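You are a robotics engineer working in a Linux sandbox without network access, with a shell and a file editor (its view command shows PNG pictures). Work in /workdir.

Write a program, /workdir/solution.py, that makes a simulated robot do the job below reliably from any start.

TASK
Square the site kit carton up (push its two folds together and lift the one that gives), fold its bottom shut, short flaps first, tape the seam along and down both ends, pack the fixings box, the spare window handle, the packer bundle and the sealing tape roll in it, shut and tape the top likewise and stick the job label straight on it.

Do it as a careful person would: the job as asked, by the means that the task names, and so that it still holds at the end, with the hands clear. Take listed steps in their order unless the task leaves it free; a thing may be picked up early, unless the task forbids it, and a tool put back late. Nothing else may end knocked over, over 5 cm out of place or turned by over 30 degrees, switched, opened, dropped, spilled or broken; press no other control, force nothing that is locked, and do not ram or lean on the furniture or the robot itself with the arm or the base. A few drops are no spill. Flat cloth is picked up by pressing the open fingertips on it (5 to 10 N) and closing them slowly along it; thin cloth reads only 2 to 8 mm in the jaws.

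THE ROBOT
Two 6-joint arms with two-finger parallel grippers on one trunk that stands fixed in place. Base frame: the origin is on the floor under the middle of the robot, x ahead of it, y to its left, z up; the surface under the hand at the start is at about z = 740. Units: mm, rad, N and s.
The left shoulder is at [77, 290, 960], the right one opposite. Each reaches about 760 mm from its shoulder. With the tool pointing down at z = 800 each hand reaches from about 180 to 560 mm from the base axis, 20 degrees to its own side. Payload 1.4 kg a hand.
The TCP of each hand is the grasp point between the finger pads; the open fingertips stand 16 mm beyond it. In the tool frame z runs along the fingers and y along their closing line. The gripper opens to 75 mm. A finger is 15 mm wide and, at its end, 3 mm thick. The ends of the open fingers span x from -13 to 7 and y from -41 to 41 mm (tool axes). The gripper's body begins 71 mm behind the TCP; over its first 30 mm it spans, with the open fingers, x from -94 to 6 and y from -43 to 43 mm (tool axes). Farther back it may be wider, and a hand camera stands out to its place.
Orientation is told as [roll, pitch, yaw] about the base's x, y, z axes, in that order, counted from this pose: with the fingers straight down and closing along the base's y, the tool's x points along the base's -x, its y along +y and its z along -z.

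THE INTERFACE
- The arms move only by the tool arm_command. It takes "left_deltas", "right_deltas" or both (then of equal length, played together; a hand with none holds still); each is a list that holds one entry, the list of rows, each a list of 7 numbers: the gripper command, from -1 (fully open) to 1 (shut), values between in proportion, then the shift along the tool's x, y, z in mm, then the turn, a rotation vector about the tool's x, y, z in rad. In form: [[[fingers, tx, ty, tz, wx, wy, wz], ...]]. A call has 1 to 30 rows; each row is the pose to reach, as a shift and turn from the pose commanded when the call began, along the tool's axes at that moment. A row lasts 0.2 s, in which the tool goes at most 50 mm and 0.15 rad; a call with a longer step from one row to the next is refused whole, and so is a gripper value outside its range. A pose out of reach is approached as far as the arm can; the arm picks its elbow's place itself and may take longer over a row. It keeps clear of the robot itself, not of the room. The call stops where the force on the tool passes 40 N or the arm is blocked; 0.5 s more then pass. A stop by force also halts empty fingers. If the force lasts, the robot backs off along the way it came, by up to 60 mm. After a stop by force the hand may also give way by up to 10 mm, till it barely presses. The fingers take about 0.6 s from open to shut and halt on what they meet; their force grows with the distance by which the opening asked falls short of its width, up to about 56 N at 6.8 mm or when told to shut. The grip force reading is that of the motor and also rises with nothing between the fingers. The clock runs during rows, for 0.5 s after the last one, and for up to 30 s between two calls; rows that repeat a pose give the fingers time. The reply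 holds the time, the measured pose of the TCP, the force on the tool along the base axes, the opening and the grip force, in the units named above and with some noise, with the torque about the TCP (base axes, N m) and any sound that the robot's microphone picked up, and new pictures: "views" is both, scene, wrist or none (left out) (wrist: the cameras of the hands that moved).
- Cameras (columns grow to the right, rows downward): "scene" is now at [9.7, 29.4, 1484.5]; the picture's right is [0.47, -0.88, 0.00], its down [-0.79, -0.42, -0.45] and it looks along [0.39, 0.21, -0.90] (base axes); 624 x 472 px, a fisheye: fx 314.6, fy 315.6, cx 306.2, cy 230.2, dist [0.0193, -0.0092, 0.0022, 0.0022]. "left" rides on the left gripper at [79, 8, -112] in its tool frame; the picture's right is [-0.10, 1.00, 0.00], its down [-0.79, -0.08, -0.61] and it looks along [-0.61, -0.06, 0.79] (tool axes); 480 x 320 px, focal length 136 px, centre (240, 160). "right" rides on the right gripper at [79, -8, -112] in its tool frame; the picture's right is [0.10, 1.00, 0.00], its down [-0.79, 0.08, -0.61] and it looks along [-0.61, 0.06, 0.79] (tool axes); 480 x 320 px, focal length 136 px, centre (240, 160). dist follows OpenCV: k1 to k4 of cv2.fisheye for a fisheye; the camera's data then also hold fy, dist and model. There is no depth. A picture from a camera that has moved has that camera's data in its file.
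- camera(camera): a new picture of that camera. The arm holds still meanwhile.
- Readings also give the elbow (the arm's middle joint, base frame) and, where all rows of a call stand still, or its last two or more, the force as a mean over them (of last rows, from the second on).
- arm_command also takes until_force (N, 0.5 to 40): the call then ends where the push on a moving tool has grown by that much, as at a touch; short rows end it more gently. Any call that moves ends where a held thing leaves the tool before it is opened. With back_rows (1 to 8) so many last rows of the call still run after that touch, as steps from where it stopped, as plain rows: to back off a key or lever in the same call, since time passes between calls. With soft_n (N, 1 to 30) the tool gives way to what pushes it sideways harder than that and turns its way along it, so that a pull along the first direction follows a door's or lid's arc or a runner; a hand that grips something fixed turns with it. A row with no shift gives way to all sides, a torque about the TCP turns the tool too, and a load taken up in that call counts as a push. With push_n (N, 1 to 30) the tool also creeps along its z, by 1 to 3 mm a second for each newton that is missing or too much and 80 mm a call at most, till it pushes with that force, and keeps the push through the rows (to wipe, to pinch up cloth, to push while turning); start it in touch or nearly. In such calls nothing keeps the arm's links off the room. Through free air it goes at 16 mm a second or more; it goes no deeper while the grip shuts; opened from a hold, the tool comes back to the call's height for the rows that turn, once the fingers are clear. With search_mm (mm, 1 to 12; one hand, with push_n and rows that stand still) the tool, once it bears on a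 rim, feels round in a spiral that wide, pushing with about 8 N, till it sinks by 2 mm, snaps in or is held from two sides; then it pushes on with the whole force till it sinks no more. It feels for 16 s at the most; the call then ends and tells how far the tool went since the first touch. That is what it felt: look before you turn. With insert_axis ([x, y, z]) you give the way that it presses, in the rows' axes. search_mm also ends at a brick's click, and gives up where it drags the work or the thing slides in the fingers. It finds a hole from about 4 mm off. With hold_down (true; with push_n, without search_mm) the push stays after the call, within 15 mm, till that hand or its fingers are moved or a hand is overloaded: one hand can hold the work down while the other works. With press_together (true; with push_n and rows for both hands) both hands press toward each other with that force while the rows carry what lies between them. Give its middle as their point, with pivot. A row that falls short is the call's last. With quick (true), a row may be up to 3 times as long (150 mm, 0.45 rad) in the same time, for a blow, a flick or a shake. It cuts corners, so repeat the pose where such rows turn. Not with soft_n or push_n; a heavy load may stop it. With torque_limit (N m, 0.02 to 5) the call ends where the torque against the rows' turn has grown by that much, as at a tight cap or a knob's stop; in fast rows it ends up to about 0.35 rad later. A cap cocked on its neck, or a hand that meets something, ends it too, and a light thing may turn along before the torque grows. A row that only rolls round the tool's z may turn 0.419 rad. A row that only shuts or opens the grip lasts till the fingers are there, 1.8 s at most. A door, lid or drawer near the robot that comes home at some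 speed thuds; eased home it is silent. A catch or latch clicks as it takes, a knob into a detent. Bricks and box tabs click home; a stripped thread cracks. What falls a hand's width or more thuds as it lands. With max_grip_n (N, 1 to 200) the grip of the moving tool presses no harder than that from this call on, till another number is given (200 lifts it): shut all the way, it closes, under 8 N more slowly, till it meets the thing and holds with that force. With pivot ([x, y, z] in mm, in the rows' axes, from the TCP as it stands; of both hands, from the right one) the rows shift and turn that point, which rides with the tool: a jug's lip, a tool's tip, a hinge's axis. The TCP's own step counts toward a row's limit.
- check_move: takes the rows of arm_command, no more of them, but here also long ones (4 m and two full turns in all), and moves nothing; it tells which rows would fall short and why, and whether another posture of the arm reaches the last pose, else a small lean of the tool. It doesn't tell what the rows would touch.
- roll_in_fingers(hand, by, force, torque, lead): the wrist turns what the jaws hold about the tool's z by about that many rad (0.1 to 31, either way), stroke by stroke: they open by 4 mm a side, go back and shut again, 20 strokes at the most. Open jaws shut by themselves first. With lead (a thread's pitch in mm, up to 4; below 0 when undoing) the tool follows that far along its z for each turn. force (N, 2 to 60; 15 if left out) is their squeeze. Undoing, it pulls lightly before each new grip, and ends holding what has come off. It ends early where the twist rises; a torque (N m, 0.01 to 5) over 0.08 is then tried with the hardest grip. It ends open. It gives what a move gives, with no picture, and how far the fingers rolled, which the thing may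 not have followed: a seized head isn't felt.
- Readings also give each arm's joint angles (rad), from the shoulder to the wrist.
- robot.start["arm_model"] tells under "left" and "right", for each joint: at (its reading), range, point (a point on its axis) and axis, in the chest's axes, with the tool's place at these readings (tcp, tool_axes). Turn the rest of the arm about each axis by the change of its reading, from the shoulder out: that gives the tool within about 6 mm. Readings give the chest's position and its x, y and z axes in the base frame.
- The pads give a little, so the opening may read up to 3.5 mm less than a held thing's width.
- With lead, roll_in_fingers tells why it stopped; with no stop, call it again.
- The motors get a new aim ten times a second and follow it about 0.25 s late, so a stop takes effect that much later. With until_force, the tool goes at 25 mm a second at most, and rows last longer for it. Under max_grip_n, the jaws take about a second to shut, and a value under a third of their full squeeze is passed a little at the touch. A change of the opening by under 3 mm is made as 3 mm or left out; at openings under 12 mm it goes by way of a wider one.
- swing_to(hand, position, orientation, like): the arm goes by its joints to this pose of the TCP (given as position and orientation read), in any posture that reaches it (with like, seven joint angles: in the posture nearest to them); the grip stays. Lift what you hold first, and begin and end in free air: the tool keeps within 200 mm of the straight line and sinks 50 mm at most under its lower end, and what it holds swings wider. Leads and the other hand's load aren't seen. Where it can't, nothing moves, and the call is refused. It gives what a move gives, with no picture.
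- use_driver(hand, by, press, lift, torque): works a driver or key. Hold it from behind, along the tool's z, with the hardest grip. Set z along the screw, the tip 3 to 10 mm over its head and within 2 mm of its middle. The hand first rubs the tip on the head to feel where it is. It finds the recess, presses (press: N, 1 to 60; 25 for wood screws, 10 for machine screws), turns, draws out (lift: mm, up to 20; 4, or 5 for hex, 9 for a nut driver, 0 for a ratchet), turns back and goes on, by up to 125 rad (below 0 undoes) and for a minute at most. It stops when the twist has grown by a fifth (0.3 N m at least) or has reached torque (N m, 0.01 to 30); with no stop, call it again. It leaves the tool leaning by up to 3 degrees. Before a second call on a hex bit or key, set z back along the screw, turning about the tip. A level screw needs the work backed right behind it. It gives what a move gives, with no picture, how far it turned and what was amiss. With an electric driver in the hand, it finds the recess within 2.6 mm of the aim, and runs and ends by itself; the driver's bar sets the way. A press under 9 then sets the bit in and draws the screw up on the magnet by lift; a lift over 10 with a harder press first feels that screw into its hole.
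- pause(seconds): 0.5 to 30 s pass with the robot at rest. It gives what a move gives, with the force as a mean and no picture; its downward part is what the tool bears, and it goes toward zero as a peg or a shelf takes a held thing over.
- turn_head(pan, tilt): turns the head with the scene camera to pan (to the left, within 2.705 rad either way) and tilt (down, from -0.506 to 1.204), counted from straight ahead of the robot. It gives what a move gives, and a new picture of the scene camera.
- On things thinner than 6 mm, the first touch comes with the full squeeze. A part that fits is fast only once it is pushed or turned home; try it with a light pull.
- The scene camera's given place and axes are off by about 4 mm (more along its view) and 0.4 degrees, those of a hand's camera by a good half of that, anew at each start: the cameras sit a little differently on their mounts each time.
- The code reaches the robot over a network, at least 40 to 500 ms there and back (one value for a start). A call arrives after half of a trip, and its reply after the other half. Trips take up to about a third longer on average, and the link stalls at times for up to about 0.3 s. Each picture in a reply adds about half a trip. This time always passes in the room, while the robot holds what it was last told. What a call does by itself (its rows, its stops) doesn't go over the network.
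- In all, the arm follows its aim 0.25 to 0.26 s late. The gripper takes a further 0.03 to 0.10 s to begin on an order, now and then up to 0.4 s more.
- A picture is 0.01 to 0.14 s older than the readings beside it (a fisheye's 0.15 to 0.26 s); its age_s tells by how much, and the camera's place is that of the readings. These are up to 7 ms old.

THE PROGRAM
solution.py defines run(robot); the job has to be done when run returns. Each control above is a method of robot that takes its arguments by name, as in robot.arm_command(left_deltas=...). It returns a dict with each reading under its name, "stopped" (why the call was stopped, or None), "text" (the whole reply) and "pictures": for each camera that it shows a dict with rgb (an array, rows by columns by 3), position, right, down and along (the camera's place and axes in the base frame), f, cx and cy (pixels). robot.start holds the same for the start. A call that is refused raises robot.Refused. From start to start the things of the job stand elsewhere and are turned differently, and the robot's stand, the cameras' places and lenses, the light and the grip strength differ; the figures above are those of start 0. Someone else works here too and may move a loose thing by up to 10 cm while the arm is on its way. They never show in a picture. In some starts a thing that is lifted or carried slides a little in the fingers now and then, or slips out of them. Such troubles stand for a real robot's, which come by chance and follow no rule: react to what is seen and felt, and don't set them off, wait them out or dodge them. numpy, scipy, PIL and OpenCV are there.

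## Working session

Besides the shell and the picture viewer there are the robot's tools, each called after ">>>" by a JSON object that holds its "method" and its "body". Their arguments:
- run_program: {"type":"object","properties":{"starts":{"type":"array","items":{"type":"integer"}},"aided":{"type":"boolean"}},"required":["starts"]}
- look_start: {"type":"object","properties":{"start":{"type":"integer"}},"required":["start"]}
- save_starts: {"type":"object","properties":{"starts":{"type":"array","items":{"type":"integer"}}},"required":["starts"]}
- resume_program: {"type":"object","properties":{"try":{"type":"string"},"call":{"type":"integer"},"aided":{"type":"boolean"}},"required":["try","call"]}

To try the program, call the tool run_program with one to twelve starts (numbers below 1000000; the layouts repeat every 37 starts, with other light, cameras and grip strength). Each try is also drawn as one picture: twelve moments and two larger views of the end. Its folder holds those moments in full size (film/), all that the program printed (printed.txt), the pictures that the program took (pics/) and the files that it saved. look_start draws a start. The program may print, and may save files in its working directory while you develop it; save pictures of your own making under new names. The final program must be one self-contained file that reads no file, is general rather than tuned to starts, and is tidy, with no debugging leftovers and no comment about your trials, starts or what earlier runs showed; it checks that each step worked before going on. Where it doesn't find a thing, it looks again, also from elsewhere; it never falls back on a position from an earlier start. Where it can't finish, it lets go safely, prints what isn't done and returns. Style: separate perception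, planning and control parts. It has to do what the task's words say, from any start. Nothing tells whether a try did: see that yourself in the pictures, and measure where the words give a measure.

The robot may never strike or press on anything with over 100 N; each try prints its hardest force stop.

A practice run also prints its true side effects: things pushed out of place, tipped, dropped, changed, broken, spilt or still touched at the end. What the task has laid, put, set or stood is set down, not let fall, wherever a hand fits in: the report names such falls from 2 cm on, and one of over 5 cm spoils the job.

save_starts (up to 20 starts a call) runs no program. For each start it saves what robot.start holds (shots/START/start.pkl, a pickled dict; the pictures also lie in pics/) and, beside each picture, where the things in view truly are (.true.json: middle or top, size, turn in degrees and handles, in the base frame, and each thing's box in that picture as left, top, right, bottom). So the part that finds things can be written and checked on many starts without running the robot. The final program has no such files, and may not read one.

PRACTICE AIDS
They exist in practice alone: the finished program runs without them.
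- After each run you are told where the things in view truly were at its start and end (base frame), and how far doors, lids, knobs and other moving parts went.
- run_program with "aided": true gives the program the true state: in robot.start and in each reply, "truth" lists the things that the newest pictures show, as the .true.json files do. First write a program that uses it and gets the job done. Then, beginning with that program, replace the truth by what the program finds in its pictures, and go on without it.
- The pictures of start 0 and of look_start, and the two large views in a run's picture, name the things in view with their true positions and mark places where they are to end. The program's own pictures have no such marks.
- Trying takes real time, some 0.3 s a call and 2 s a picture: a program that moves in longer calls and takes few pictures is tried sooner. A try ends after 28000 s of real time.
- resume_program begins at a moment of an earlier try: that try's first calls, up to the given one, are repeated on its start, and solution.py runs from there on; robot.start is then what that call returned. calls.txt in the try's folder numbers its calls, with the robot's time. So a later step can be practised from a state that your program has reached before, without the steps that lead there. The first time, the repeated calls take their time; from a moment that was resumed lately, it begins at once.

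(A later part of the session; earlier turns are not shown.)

```bash
cd /workdir; cat prog/50_plan.py
```

```text
# --------------------------------------------------------------------------------------
# Planning: free ways, places and grasps
# --------------------------------------------------------------------------------------

def boxes_of(things):
    return [box for thing in things for box in thing.boxes()]


def bench_top(leeway=0.0):
    return [block(BASE, (190, -1200, TABLE - 200), (1200, 1200, TABLE - leeway))]


def clearance(hand, q, on_tool, boxes, other_arm=None):
    balls = arm_balls(hand, q, on_tool)
    gaps = [gap_to_boxes(balls, boxes), gap_to_body(hand, balls)]
    if other_arm is not None:
        gaps.append(gap_between_balls(balls, other_arm))
    return min(gaps)


def route(hand, start, goal, on_tool, boxes, other_arm, margin=30.0):
    """Joint angles to pass through on a free way from start to goal, or None."""
    def room(q):
        return clearance(hand, q, on_tool, boxes, other_arm)

    ends = [(q, room(q) - 3) for q in (start, goal)]

    def free(a, b):
        count = int(np.abs(b - a).max() / 0.05) + 2
        for t in sorted(np.linspace(0, 1, count), key=lambda t: abs(t - 0.5)):
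            q = a + (b - a) * t
            if room(q) < min(margin, *(gap + 40 * np.abs(q - end).max() for end, gap in ends)):
                return False
        return True

    def drawn_back(q, up, back):
        p, R = forward(hand, q)
        return np.clip(inverse(hand, Pose(p + up * UP - back * R[:, 2], R)), *(LIMITS + (0.05, -0.05)).T)

    if free(start, goal):
        return [goal]
    trees = [[[end]] for end in (start, goal)]
    for tree, end in zip(trees, (start, goal)):
        for up, back in ((50, 0), (0, 50), (120, 0), (60, 80), (200, 40)):
            if free(end, drawn_back(end, up, back)):
                tree.append([end, drawn_back(end, up, back)])
    for out, home in itertools.product(*trees):
        if free(out[-1], home[-1]):
            return out[1:] + home[::-1]
    chance = np.random.default_rng(0)
    for n in range(500):
        grown, other = trees[n % 2], trees[1 - n % 2]
        q = start + (goal - start) * chance.random() + chance.normal(size=6) * (0.25 + n / 800)
        way = min(grown, key=lambda way: np.linalg.norm(way[-1] - q))
        if joint_margin(q) > 0.05 and free(way[-1], q):
            grown.append(way + [q])
            for back in sorted(other, key=lambda way: np.linalg.norm(way[-1] - q))[:3]:
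                if free(q, back[-1]):
                    out, home = (grown[-1], back) if n % 2 == 0 else (back, grown[-1])
                    return out[1:] + home[::-1]
    return None


def viewpoints(hand):
    """Poses above the bench, in postures like those of the work, for calibrating a hand."""
    s = SIDE[hand]
    return [Pose(np.array([x, y * s, z]), about_z(yaw * s) @ about_y(-pitch) @ about_x(-lean * s)
                 @ TOOL_DOWN @ about_z(roll * s))
            for x, y, z, yaw, pitch, lean, roll in ((370, 330, 930, -70, 0, 0, 0),
                                                    (330, 150, 940, -10, -10, 0, 0),
                                                    (420, 60, 930, 10, 10, 45, -15),
                                                    (500, 130, 920, -20, 40, 0, -80),
                                                    (470, 200, 920, -10, 35, 0, 85))]


SHUT_HAND = hand_balls(0.0)


def merit(paths, boxes=(), on_tool=SHUT_HAND, room=25.0):
    """1 or more if the hands can follow their paths with ease, 0 or less if they can't."""
    postures, ease = [], math.inf
    for hand, path in paths.items():
        for aim in path:
            postures.append((hand, inverse(hand, aim.pose)))
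            ease = min(ease, joint_margin(postures[-1][1]) / 0.15)
            if ease <= 0:
                return ease
    return min(ease, *(clearance(hand, q, on_tool, boxes) / room for hand, q in postures))


def choose(options, merits, enough=1.0):
    """The first option whose merits are all enough, else the one whose worst merit is best."""
    best = Choice(0.0, None)
    for option in options:
        worst = math.inf
        for value in merits(option):
            worst = min(worst, value)
            if worst <= best.merit:
                break
        if worst > best.merit:
            best = Choice(worst, option)
        if best.merit >= enough:
            break
    return best


def first_good(choices, enough):
    return choose(choices, lambda choice: [choice.merit], enough).option or Choice(0.0, None)


def arms_apart(left, right):
    return min(gap_between_balls(*(arm_balls(hand, inverse(hand, aim.pose), SHUT_HAND)
                                   for hand, aim in zip(SIDE, aims))) for aims in zip(left, right))


def joined(*parts):
    return {hand: [aim for paths in parts for aim in paths.get(hand, ())] for hand in SIDE}


def carried(thing, grasp):
    """The balls of a thing as they ride on a tool that holds it."""
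    return carried_by(seen_from(grasp, BASE), thing.moved(Spot(0, 0, 0)).balls() - (0, 0, TABLE, 0))


def squared(lying):
    """The carton as it is expected to lie once it is squared."""
    slid = point(lying.frame, -SQUARING_SLIDE * is_flat(lying), 0, 0)
    return Thing(LYING, Spot(*slid[:2], lying.spot.yaw), (90.0,))


def squaring_paths(flat):
    def aim(hand, angle):
        return opening_up(hand, flat.frame, FLAT_FOLDS[hand] - 15 * SIDE[hand] * X * (angle == 0), angle)
    return both(aim, (0, 30, 60, 100, 120, 143))


def hold_path(hand, hold):
    return ([swinging(hand, hold, share) for share in (0.7, 0, 0.5, 1, 0.3)]
            + [beside(hand, hold), beside(hand, hold, True)])


def fit_hold(hold, boxes):
    """The hold with the pitch that suits each hand best."""
    def merits(hand):
        return lambda pitch: [merit({hand: hold_path(hand, hold._replace(pitches={hand: pitch}))},
                                    boxes, room=15)]

    pitches = {}
    for hand in SIDE:
        tried = (45, 30, 60, 15, 75) if hold.sweep else (65, 50, 80, 35, 95, 20, 110)
        pitches[hand] = choose(tried, merits(hand))
        if pitches[hand].option is None:
            return Choice(0.0, None)
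    return Choice(min(choice.merit for choice in pitches.values()),
                  hold._replace(pitches={hand: choice.option for hand, choice in pitches.items()}))


def fit_flap_hold(carton, spot, boxes, drawn=False):
    def merits(hold):
        aims = [by_the_flap(hold, share) for share in (0, 1, 0.35, 0.65, 0.15, 0.5, 0.85)]
        yield 2 * merit({"left": aims + [by_the_flap(hold, 0, 55), by_the_flap(hold, 1, 60)]}, boxes)

    ways = [(1, slant) for slant in (0, 8, 16, 24, 30)] if carton.kind is LYING else [(1, 0), (-1, 0)]
    return choose((FlapHold(carton, spot, side, turn, slant, drawn) for side, slant in ways
                   for turn in (30, 15, 42, 0, 52)), merits)


def short_flap_paths(carton):
    return both(lambda hand, angle: on_short_flap(hand, carton, angle, gap=20 * (angle == 0)), (0, 70, OVERBEND[carton.kind]))


def long_flap_paths(carton):
    return joined(both(lambda hand, angle: on_long_flap(hand, carton, angle, gap=25 * (angle < 30)), (20, 50, 90)),
                  {"left": [astride_seam(carton, 70), astride_seam(carton), beside_seam(carton)]})


def taping_paths(carton):
    end, top = TO_END + ROLLER_RADIUS, CARD + ROLLER_RADIUS
    return {"right": [with_roller(carton, (x, 0, z), slope) for x, z, slope in (
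        (end + 25, top + 15, 85), (end + 25, top - 60, 88), (78, top, 84), (0, top, 60),
        (-55, top, 43), (-end - 20, top, 43), (-end, top - 60, 43), (-end, top - 60, 62))]}


def slope_at_side(carton):
    """The slope at which the gun can be set against the carton's right side, or None."""
    def merits(slope):
        yield merit({"right": [with_roller(carton, (80, -TO_SIDE - ROLLER[2] - gap, z), slope)
                               for gap, z in ((30, 45), (25, -25), (0, -25))]}) - 0.5

    return choose((85, 75, 65, 50), merits, 0.5).option


def label_paths(pinch, feeder):
    frame = label_frame(feeder)
    return {pinch.hand: [pinching(pinch, frame, *LABEL_PEEL[0], back=50)]
            + [pinching(pinch, frame, *way) for way in LABEL_PEEL[::3]]}


def laying_paths(pinch, carton):
    target, other = compose(rim(carton), pinch.place), OTHER[pinch.hand]
    return {pinch.hand: [pinching(pinch, target, *LABEL_LAY[0]), pinching(pinch, target, *LABEL_LAY[-1]),
                         pinching(pinch, target, *LABEL_LAY[-1], back=55)],
            other: [on_label(other, carton, target, x, 40) for x in (48, -48)]}


Transfer = namedtuple("Transfer", "hand thing grasp target")
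Drag = namedtuple("Drag", "presses thing spot")
Shift = namedtuple("Shift", "hold landed")
ACROSS, ASLANT = Spot(410, -20, -90), Spot(400, -20, -60)  # for the first flaps, and on the way there
ALONG = Spot(435, -40, -19)  # for the other flaps and for the tape
SQUARING_SLIDE = 42.0  # how far the left fold gives way while the right one is lifted
OVER_FLAPS = TABLE + TO_SHUT_FACE + TO_FLAP_EDGES + 20


def grip_paths(hand, frame, grasp, height):
    pose = compose(frame, grasp)
    return {hand: [Aim(pose), Aim(above(pose, height))]}


def packing_merits(carton):
    for kind in CONTENTS:
        hand, walls = hand_balls(GRIPS[kind].width + 6), open_walls(carton)
        yield choose(itertools.product(grasps(kind), berths(carton, kind)), lambda way: [
            merit(grip_paths("left", way[1], way[0], OVER_FLAPS - way[1].p[2]), walls, hand, 7)]).merit


def finger_room(thing):
    grip = GRIPS[thing.kind]
    middle, half = np.array([grip.xs[0], grip.y, 0.0]), np.array([30, grip.width / 2 + 24, 1])
    return block(thing.frame, middle - half, middle + half)


def alike(thing):
    """The thing, turned in each way that it looks the same."""
    step = {ROUND: 20, EITHER_END: 180}.get(thing.kind.yaws, 360)
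    return [thing.moved(thing.spot._replace(yaw=thing.spot.yaw + turn)) for turn in range(0, 360, step)]


class Planner:
    """Chooses places, holds and grasps among the things as they were last seen."""

    def __init__(self, bench, things):
        self.bench, self.things = bench, things
        self.front, self.left = bench.spot.x - BENCH_DEPTH / 2, bench.spot.y + BENCH_WIDTH / 2

    def obstacles(self, *but):
        return boxes_of(thing for name, thing in self.things.items() if name not in but)

    def around(self, *but):
        return self.obstacles(*but) + bench_top(8)

    def grid(self, xs, ys, yaws, first):
        spots = [Spot(*spot) for spot in itertools.product(xs, ys, yaws)]
        return sorted(spots, key=lambda spot: apart(spot, first) + 2 * abs(spot.yaw - first.yaw))

    def standing_room(self, thing, room=30.0, inside=95.0):
        """Merit of a place: well within the bench's edge and clear of the other things."""
        own = thing.boxes()
        gaps = [gap_on_bench(a, b) for a in own for b in self.obstacles(thing.kind.name)
                if apart(a.centre, b.centre) < math.hypot(*a.half[:2]) + math.hypot(*b.half[:2]) + 2 * room]
        if thing.kind in CONTENTS:
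            footing = 1 - overhang(self.bench, np.vstack([corners(box) for box in own])).max() / 10
        else:
            footing = ramp(-overhang(self.bench, np.mean([box.centre for box in own], axis=0)), 40, inside)
        return min(footing, min(gaps, default=2 * room) / room)

    def free_to_slide(self, thing, spot):
        way = [thing.moved(between(thing.spot, spot, share)) for share in np.linspace(0, 1, 5)]
        start, *later = (self.standing_room(step, 10) for step in way)
        return min(later) >= min(start, 0.5) - 0.1

    def transfer(self, thing, targets, options, walls=None, hands=tuple(SIDE)):
        """How to take a thing, with one of some grasps, to one of some frames."""
        def placing(target):
            yield merit(grip_paths(hand, target, grasp, OVER_FLAPS - target.p[2] if walls else 45), there, narrow, 7)
            if is_slid(thing.kind, grasp):
                way = [pose_of(between(thing.spot, spot_of(target), share)) for share in np.linspace(0, 1, 9)]
                yield merit({hand: [Aim(compose(frame, grasp)) for frame in way]}, around, narrow, 7)
                yield math.inf if self.free_to_slide(thing, spot_of(target)) else 0.0

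        around = self.around(thing.kind.name)
        there = walls + self.around(thing.kind.name, "carton") if walls else around
        best, narrow = Choice(0.0, None), hand_balls(GRIPS[thing.kind].width + 6)
        for grasp, hand in itertools.product(options, hands):
            wide = hand_balls(jaws_for(thing.kind, grasp) - 2)
            pick = choose(alike(thing), lambda turned: [
                merit(grip_paths(hand, turned.frame, grasp, HOVER), around, wide, 8)])
            if pick.merit > best.merit:
                place = choose(targets, placing)
                if min(pick.merit, place.merit) > best.merit:
                    best = Choice(min(pick.merit, place.merit),
                                  Transfer(hand, pick.option, grasp, place.option))
            if best.merit >= 0.85:
                break
        return best

    def parking(self, thing, spots, suits=lambda parked: True, count=60):
        """A transfer to one of the first few spots that are free and that suit."""
        def free(parked):
            return (self.standing_room(parked, 14) >= 1 and all(
                gap_on_bench(finger_room(a), box) > 0 for other in others
                for a, b in ((parked, other), (other, parked)) if a.kind in GRIPS for box in b.boxes()))

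        others = [other for other in self.things.values() if other.kind is not thing.kind]
        frames = (parked.frame for parked in map(thing.moved, spots) if free(parked) and suits(parked))
        return self.transfer(thing, list(itertools.islice(frames, count)), grasps(thing.kind, True))

    def facing_left_arm(self, xs, ys, turn=0.0):
        return [Spot(x, y, bearing((x, y, 0) - shoulder("left")) / 2 + turn) for y in ys for x in xs]

    def store(self, thing):
        """Spots to the left of where the carton is worked on, from the bench's corner outwards.
        The roll, which might roll off, is rather kept away from the edges."""
        def order(spot):
            near_edge = max(overhang(self.bench, pose_of(spot).p) + 75, 0)
            return 0.6 * spot.x - spot.y + 4 * near_edge * (thing.kind is ROLL)

        spots = self.facing_left_arm(range(int(self.front) + 30, 590, 14),
                                     range(min(int(self.left) - 16, 400), 150, -7))
        return sorted((spot for spot in spots if not self.in_the_way(thing.moved(spot), 6)), key=order)

    def in_the_way(self, thing, margin=0.0):
        nearest = min(solid.points[:, 1].min() for solid in thing.solids())
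        return nearest < np.clip(self.left - 190, 130, 215) + margin

    def askew(self, thing):
        """How far the handle is turned from the only way round that it can be packed."""
        wanted, = self.facing_left_arm(thing.spot[:1], thing.spot[1:2])
< truncated lines 329-332 >
...work, or None if there is none."""
        def away(thing):
            return apart(thing.spot, shoulder("left"))

        def ways():
            for thing in strays:
                yield self.parking(thing, self.store(thing), count=120)
            for thing in (thing for thing in strays if away(thing) > 500 or abs(self.askew(thing)) > 85):
                spots = self.facing_left_arm(range(int(self.front) + 30, 480, 20), range(140, -41, -20),
                                             np.clip(self.askew(thing), -70, 70))
                yield self.parking(thing, spots, count=150)
                for aside in (40, 20, 0, -20, 60, -40) if away(thing) > 450 else ():
                    yield self.drag(thing, Spot(thing.spot.x - 110, thing.spot.y + aside, thing.spot.yaw))

        items = [self.things[kind.name] for kind in CONTENTS]
        strays = [thing for thing in items
                  if self.in_the_way(thing) or away(thing) > 570 or abs(self.askew(thing)) > 65]
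        return first_good(ways(), 0.5).option

    def into_carton(self, thing):
        carton = self.things["carton"]
        return self.transfer(thing, berths(carton, thing.kind), grasps(thing.kind), open_walls(carton), ("left",))

    def packing(self, kind):
        """The transfer of a thing into the carton, or else to where it can be taken better."""
        thing = self.things[kind.name]
        best = self.into_carton(thing)
        if best.merit < 0.35:
            spots = self.facing_left_arm(range(int(self.front) + 30, 500, 30),
                                         range(min(int(self.left) - 25, 400), -120, -20))
            nearer = self.parking(thing, spots, lambda parked: self.into_carton(parked).merit > best.merit + 0.2, 4)
            best = nearer if nearer.option else best
        return best.option_or("no way is found to pack the " + kind.name)

    def to_hand(self, gun):
        return merit(grip_paths("right", gun.frame, TAPING_GRASP, HOVER), self.around(GUN.name), hand_balls(47), 10)

    def gun_nearer(self):
        gun = self.things[GUN.name]
        way = bearing((400 - gun.spot.x, -450 - gun.spot.y, 0))
        spots = [Spot(*(gun.frame.p + far * heading(way + turn))[:2], gun.spot.yaw)
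                 for far in (130, 80) for turn in (0, 20, -20, 40, -40, 60, 80)]
        return first_good((self.drag(gun, spot) for spot in spots), 0.5)

    def gun_to_hand(self):
        """A transfer that lays the gun so that it can be taken for taping, even if it lands a
        little off, or else a drag that brings it nearer."""
        def suits(gun):
            return all(self.to_hand(gun.moved(Spot(*np.add(gun.spot, off)))) >= 1
                       for off in ((0, 0, 0), (16, -20, 0), (8, -8, 6), (8, -8, -6)))

        spots = [Spot(x, y, bearing((x, y, 0) - shoulder("right")) + turn)
                 for x in range(int(self.front) + 50, 520, 25) for y in range(-700, -359, 25)
                 for turn in (75, 90, 105)]
        spots.sort(key=lambda spot: apart(spot, self.things[GUN.name].spot) + spot.y)
        best = self.parking(self.things[GUN.name], spots, suits, 25)
        return best if best.option else self.gun_nearer()

    def gun_home(self, home):
        """A transfer to the gun's own place, or as little short of it as the arm's reach demands."""
        gun, out = self.things[GUN.name], bearing(pose_of(home).p - shoulder("right"))
        turn = np.clip(wrap(out - home.yaw), -1, 1)
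        spots = [Spot(*(pose_of(home).p - short * heading(out))[:2], home.yaw + 0.6 * short * turn)
                 for short in (0, 10, 20)]
        return self.transfer(gun, [pose_of(spot) for spot in spots], grasps(GUN, True), hands=("right",))

    def spot_for(self, thing, merits, spots):
        """Where the thing is now if that will do, else the first of the spots that suits well,
        even if the thing lands a little off it."""
        def robust(spot):
            yield from merits(thing.moved(spot))
            for off in ((7, 7, 3), (7, -7, -3), (-7, 0, 0)):
                yield from (value / 0.6 for value in merits(thing.moved(Spot(*np.add(spot, off)))))

        here = choose([thing], merits).merit
        if here >= 0.6:
            return thing.spot
        best = choose(spots, robust)
        if best.merit < 0.3:
            best = choose(spots, lambda spot: merits(thing.moved(spot)))
        if here > 0 and (best.merit < 1.6 * here or near(best.option, thing.spot, 14, 5)):
            return thing.spot
        return best.option_or("no place suits the " + thing.kind.name)

    def carton_spots(self, yaws, first):
        xs = range(max(345, int(self.front) + 60), 520, 15)[:8]
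        return self.grid(xs, range(-160, 161, 20), yaws, first)

    def squaring_spot(self, lying):
        """Where the carton can be squared, if it isn't yet, and then stood up, or a stop on the way there."""
        def reach(there):
            if not is_square(there):
                ends = np.array([point(there.frame, *FLAT_FOLDS[hand] - 25 * SIDE[hand] * X) for hand in SIDE])
                yield -overhang(self.bench, ends).max() / 10
                yield merit(squaring_paths(there), boxes, room=15)
            yield fit_flap_hold(squared(there), ASLANT, boxes).merit * (1 + 2 * is_square(there))

        def merits(there):
            tube = squared(there)
            yield self.standing_room(there._replace(angles=(125.0,)), 10)
            yield self.passage(tube, FlapHold(tube, ACROSS._replace(x=xs[0]), 1, 0, 0, True))
            yield from reach(there)

        def in_one_drag(there):
            yield from merits(there)
            if there is not lying:
                yield self.drag(lying, there.spot).merit

        def by_way_of(stop):
            yield self.drag(lying, stop).merit
            yield max(self.drag(lying.moved(stop), goal).merit, 0.1 * (not near(stop, lying.spot, 40, 15)))

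        boxes = self.obstacles("carton")
        xs = [x for x in (355, 362, 370, *range(380, 520, 20)) if x >= self.front + 55][:7]
        yaws = [lying.spot.yaw + wrap(yaw - lying.spot.yaw) for yaw in (-70, -80, -85, -90, -100, -110)]
        spots = self.grid(xs, range(-225, 1, 25), yaws, lying.spot)
        if not is_flat(lying) and choose([lying], reach).option:
            return lying.spot  # dragging would skew it
        with contextlib.suppress(Trouble):
            return self.spot_for(lying, in_one_drag, spots)
        goal = self.spot_for(lying, merits, spots)
        return choose(spots, by_way_of).option_or("the carton can't be dragged to a place that suits it")

    def drag(self, thing, spot):
        """Which hands press where, and how pitched, to slide a thing to a spot."""
        def path(press):
            return [pressing_on(press, way[k], up) for k, up in ((0, 40), (0, 0), (2, 0), (4, 0), (4, 40))]

        def pressing(places):
            found = [choose((Press(hand, place, pitch, roll * SIDE[hand]) for pitch in (10, 22, 34, 45, 55, 62)
                             for roll in (1, -1)), lambda press: [merit({hand: path(press)}, boxes, room=12)])
                     for hand, place in places.items()]
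            worst = min(choice.merit for choice in found)
            if worst > 0 and len(found) == 2:
                worst = min(worst, (arms_apart(*(path(choice.option) for choice in found)) - 25) / 10)
            return Choice(worst, Drag([choice.option for choice in found], thing, spot))

        boxes = self.obstacles(thing.kind.name)
        way = [between(thing.spot, spot, share) for share in np.linspace(0, 1, 5)]
        if not self.free_to_slide(thing, spot):
            return Choice(0.0, None)
        return first_good(map(pressing, press_places(thing, spot)), 1.0)

    def passage(self, carton, hold):
        """Merit of the room that the carton has on its way, or of what it gains if it starts with little."""
        first, *later = (carton_on_its_way(carton, hold, share) for share in np.linspace(0, 0.8, 11))
        balls = np.vstack([self.things[kind.name].balls() for kind in (FEEDER, GUN, *CONTENTS)
                           if kind.name in self.things])
        return (gap_to_boxes(balls, later) - min(gap_to_boxes(balls, [first]) - 14, 0)) / 20

    def shift(self, carton, hold_for, landings, merits=lambda landed: ()):
        """The best of some ways for the carton to land, with the hold that takes it there."""
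        def all_merits(landed):
            yield self.standing_room(landed)
            yield self.passage(carton, hold_for(carton, landed.spot))
            yield fit_hold(hold_for(carton, landed.spot), boxes).merit
            yield from merits(landed)

        boxes = self.around("carton")
        best = choose(landings, all_merits)
        return best._replace(option=best.option and Shift(
            fit_hold(hold_for(carton, best.option.spot), boxes).option, best.option))

    def stand_up(self, lying):
        """Stands the carton where its first flaps can be folded, or else on the way there."""
        def landing(wanted, merits):
            def all_merits(landed):
                yield from merits(landed)
                yield self.by_flap(lying, landed).merit

            spots = self.carton_spots((wanted.yaw, wanted.yaw + 10), wanted)[:120]
            return choose((Thing(UPSIDE_DOWN, spot, OPEN) for spot in spots), all_merits)

        ways = (ACROSS, self.short_flap_merits), (ASLANT, lambda landed: [self.standing_room(landed)])
        best = first_good(itertools.starmap(landing, ways), 0.8)
        return self.by_flap(lying, best.option_or("no place is found to stand the carton"))

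    def by_flap(self, carton, landed):
        def way(drawn):
            ease, hold = fit_flap_hold(carton, landed.spot, self.obstacles("carton"), drawn)
            return Choice(hold and min(ease, self.passage(carton, hold)) or 0.0, Shift(hold, landed))

        return first_good(map(way, (False, True) if carton.kind is LYING else (False,)), 0.8)

    def carry(self, carton, spot):
        """The first of one or two shifts that take the standing carton to a spot."""
        def straight(start):
            return self.shift(start, carrying, [start.moved(spot)])

        if carton.kind is UPSIDE_DOWN and max(carton.angles[2:]) < 15:
            best = self.by_flap(carton, carton.moved(spot))
            if best.merit >= 0.5:
                return best
        best = straight(carton)
        if best.merit < 0.5 and carton.kind is UPSIDE_DOWN and min(carton.angles) > 75:
            best = max(best, self.shift(carton, functools.partial(carrying, lift=FEEDER_HEIGHT + 40),
                                        [carton.moved(spot)]), key=lambda choice: choice.merit)
        halfway = between(carton.spot, spot, 0.5)
        by_ends = carton.spot.yaw < -50 and carton.kind is not ON_END
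        if best.merit < 0.5:
            stops = self.carton_spots((-38, -46, -54) if by_ends else (halfway.yaw, -3), halfway)[:160]
            best = max(best, self.shift(carton, functools.partial(carrying, by_ends=by_ends),
                                        map(carton.moved, stops), lambda stop: [straight(stop).merit]),
                       key=lambda choice: choice.merit)
        return best

    def short_flap_merits(self, carton):
        yield self.standing_room(carton, inside=68.0)
        yield merit(short_flap_paths(carton), self.around("carton"))

    def crease(self, carton, side):
        def merits(crease):
            ways = (0, 55), (0, 0), (CREASED, 0), (CREASE_REST, 55)
            yield merit({crease.hand: [creasing(crease, carton, *way) for way in ways]}, self.around("carton"))

        hands = ("right", "left")[::side]
        return choose((Crease(hand, side, turn) for turn in (20, 35, 50) for hand in hands), merits)

    def folding_spot(self, carton):
        def merits(there):
            yield from self.short_flap_merits(there)
            if there is not carton and carton.kind is UPSIDE_DOWN:
                yield self.by_flap(carton, there).merit

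        if carton.kind is UPRIGHT:
            return self.spot_for(carton, merits, self.carton_spots((-14, -19, -24), ALONG))
        return self.spot_for(carton, merits, self.carton_spots((-80, -90, -98), ACROSS))

    def taping_spot(self, carton):
        gun = np.vstack([carried(Thing(GUN, carton.spot), TAPING_GRASP), hand_balls(GRIPS[GUN].width)])

        def merits(carton):
            yield self.standing_room(carton, inside=80.0)
            yield merit(long_flap_paths(carton), self.around("carton"))
            yield from (self.crease(carton, side).merit for side in uncreased(carton))
            yield merit(taping_paths(carton), self.around("carton", GUN.name), gun, 18)

        return self.spot_for(carton, merits, self.carton_spots((-14, -19, -24, -30), ALONG))

    def packing_spot(self, carton):
        def merits(carton):
            yield self.standing_room(carton, 40, 62.0)
            yield from packing_merits(carton)

        return self.spot_for(carton, merits, self.carton_spots((-20,), carton.spot))

    def tipping_spot(self, carton, tipping):
        def merits(there):
            yield self.standing_room(there)
            yield fit_hold(tipping(there, there.spot), self.around("carton")).merit

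        return self.spot_for(carton, merits, self.carton_spots((-12, 0), carton.spot))

    def tip_on_end(self, carton):
        def onward(on_end):
            yield fit_hold(tipping_upright(on_end, on_end.spot), self.around("carton")).merit

        spot = self.tipping_spot(carton, tipping_on_end)
        if spot != carton.spot:
            return self.carry(carton, spot)
        spots = self.carton_spots((-12, 0), Spot(420, carton.spot.y / 2, -12))[:90]
        return self.shift(carton, tipping_on_end, (Thing(ON_END, spot) for spot in spots), onward)

    def tip_upright(self, carton):
        spots = self.carton_spots((-20, -10, 0), Spot(400, carton.spot.y, -20))[:90]
        best = self.shift(carton, tipping_upright, (Thing(UPRIGHT, spot, OPEN) for spot in spots))
        return best if best.merit > 0.25 else self.carry(carton, self.tipping_spot(carton, tipping_upright))

    def labelling(self, carton):
        feeder, fixed = self.things[FEEDER.name], self.around("carton")
        around = boxes_of([carton, self.things[LEAFLET.name]]) + bench_top(8)

        def merits(pinch):
            yield merit(laying_paths(pinch, carton), fixed, room=15)
            yield merit(label_paths(pinch, feeder), around, hand_balls(30), 15)

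        return choose((Pinch(hand, turn, roll, place)
                       for turn in (0, -15, 15, -30, 30, -45, 45, -60, 60) for hand in SIDE
                       for roll in (1, -1) for place in LABEL_PLACES), merits)

    def labelling_spot(self, carton):
        def merits(carton):
            yield self.standing_room(carton, 15)
            yield self.labelling(carton).merit

        return self.spot_for(carton, merits, self.carton_spots((-25, 0), carton.spot)[::3])
```

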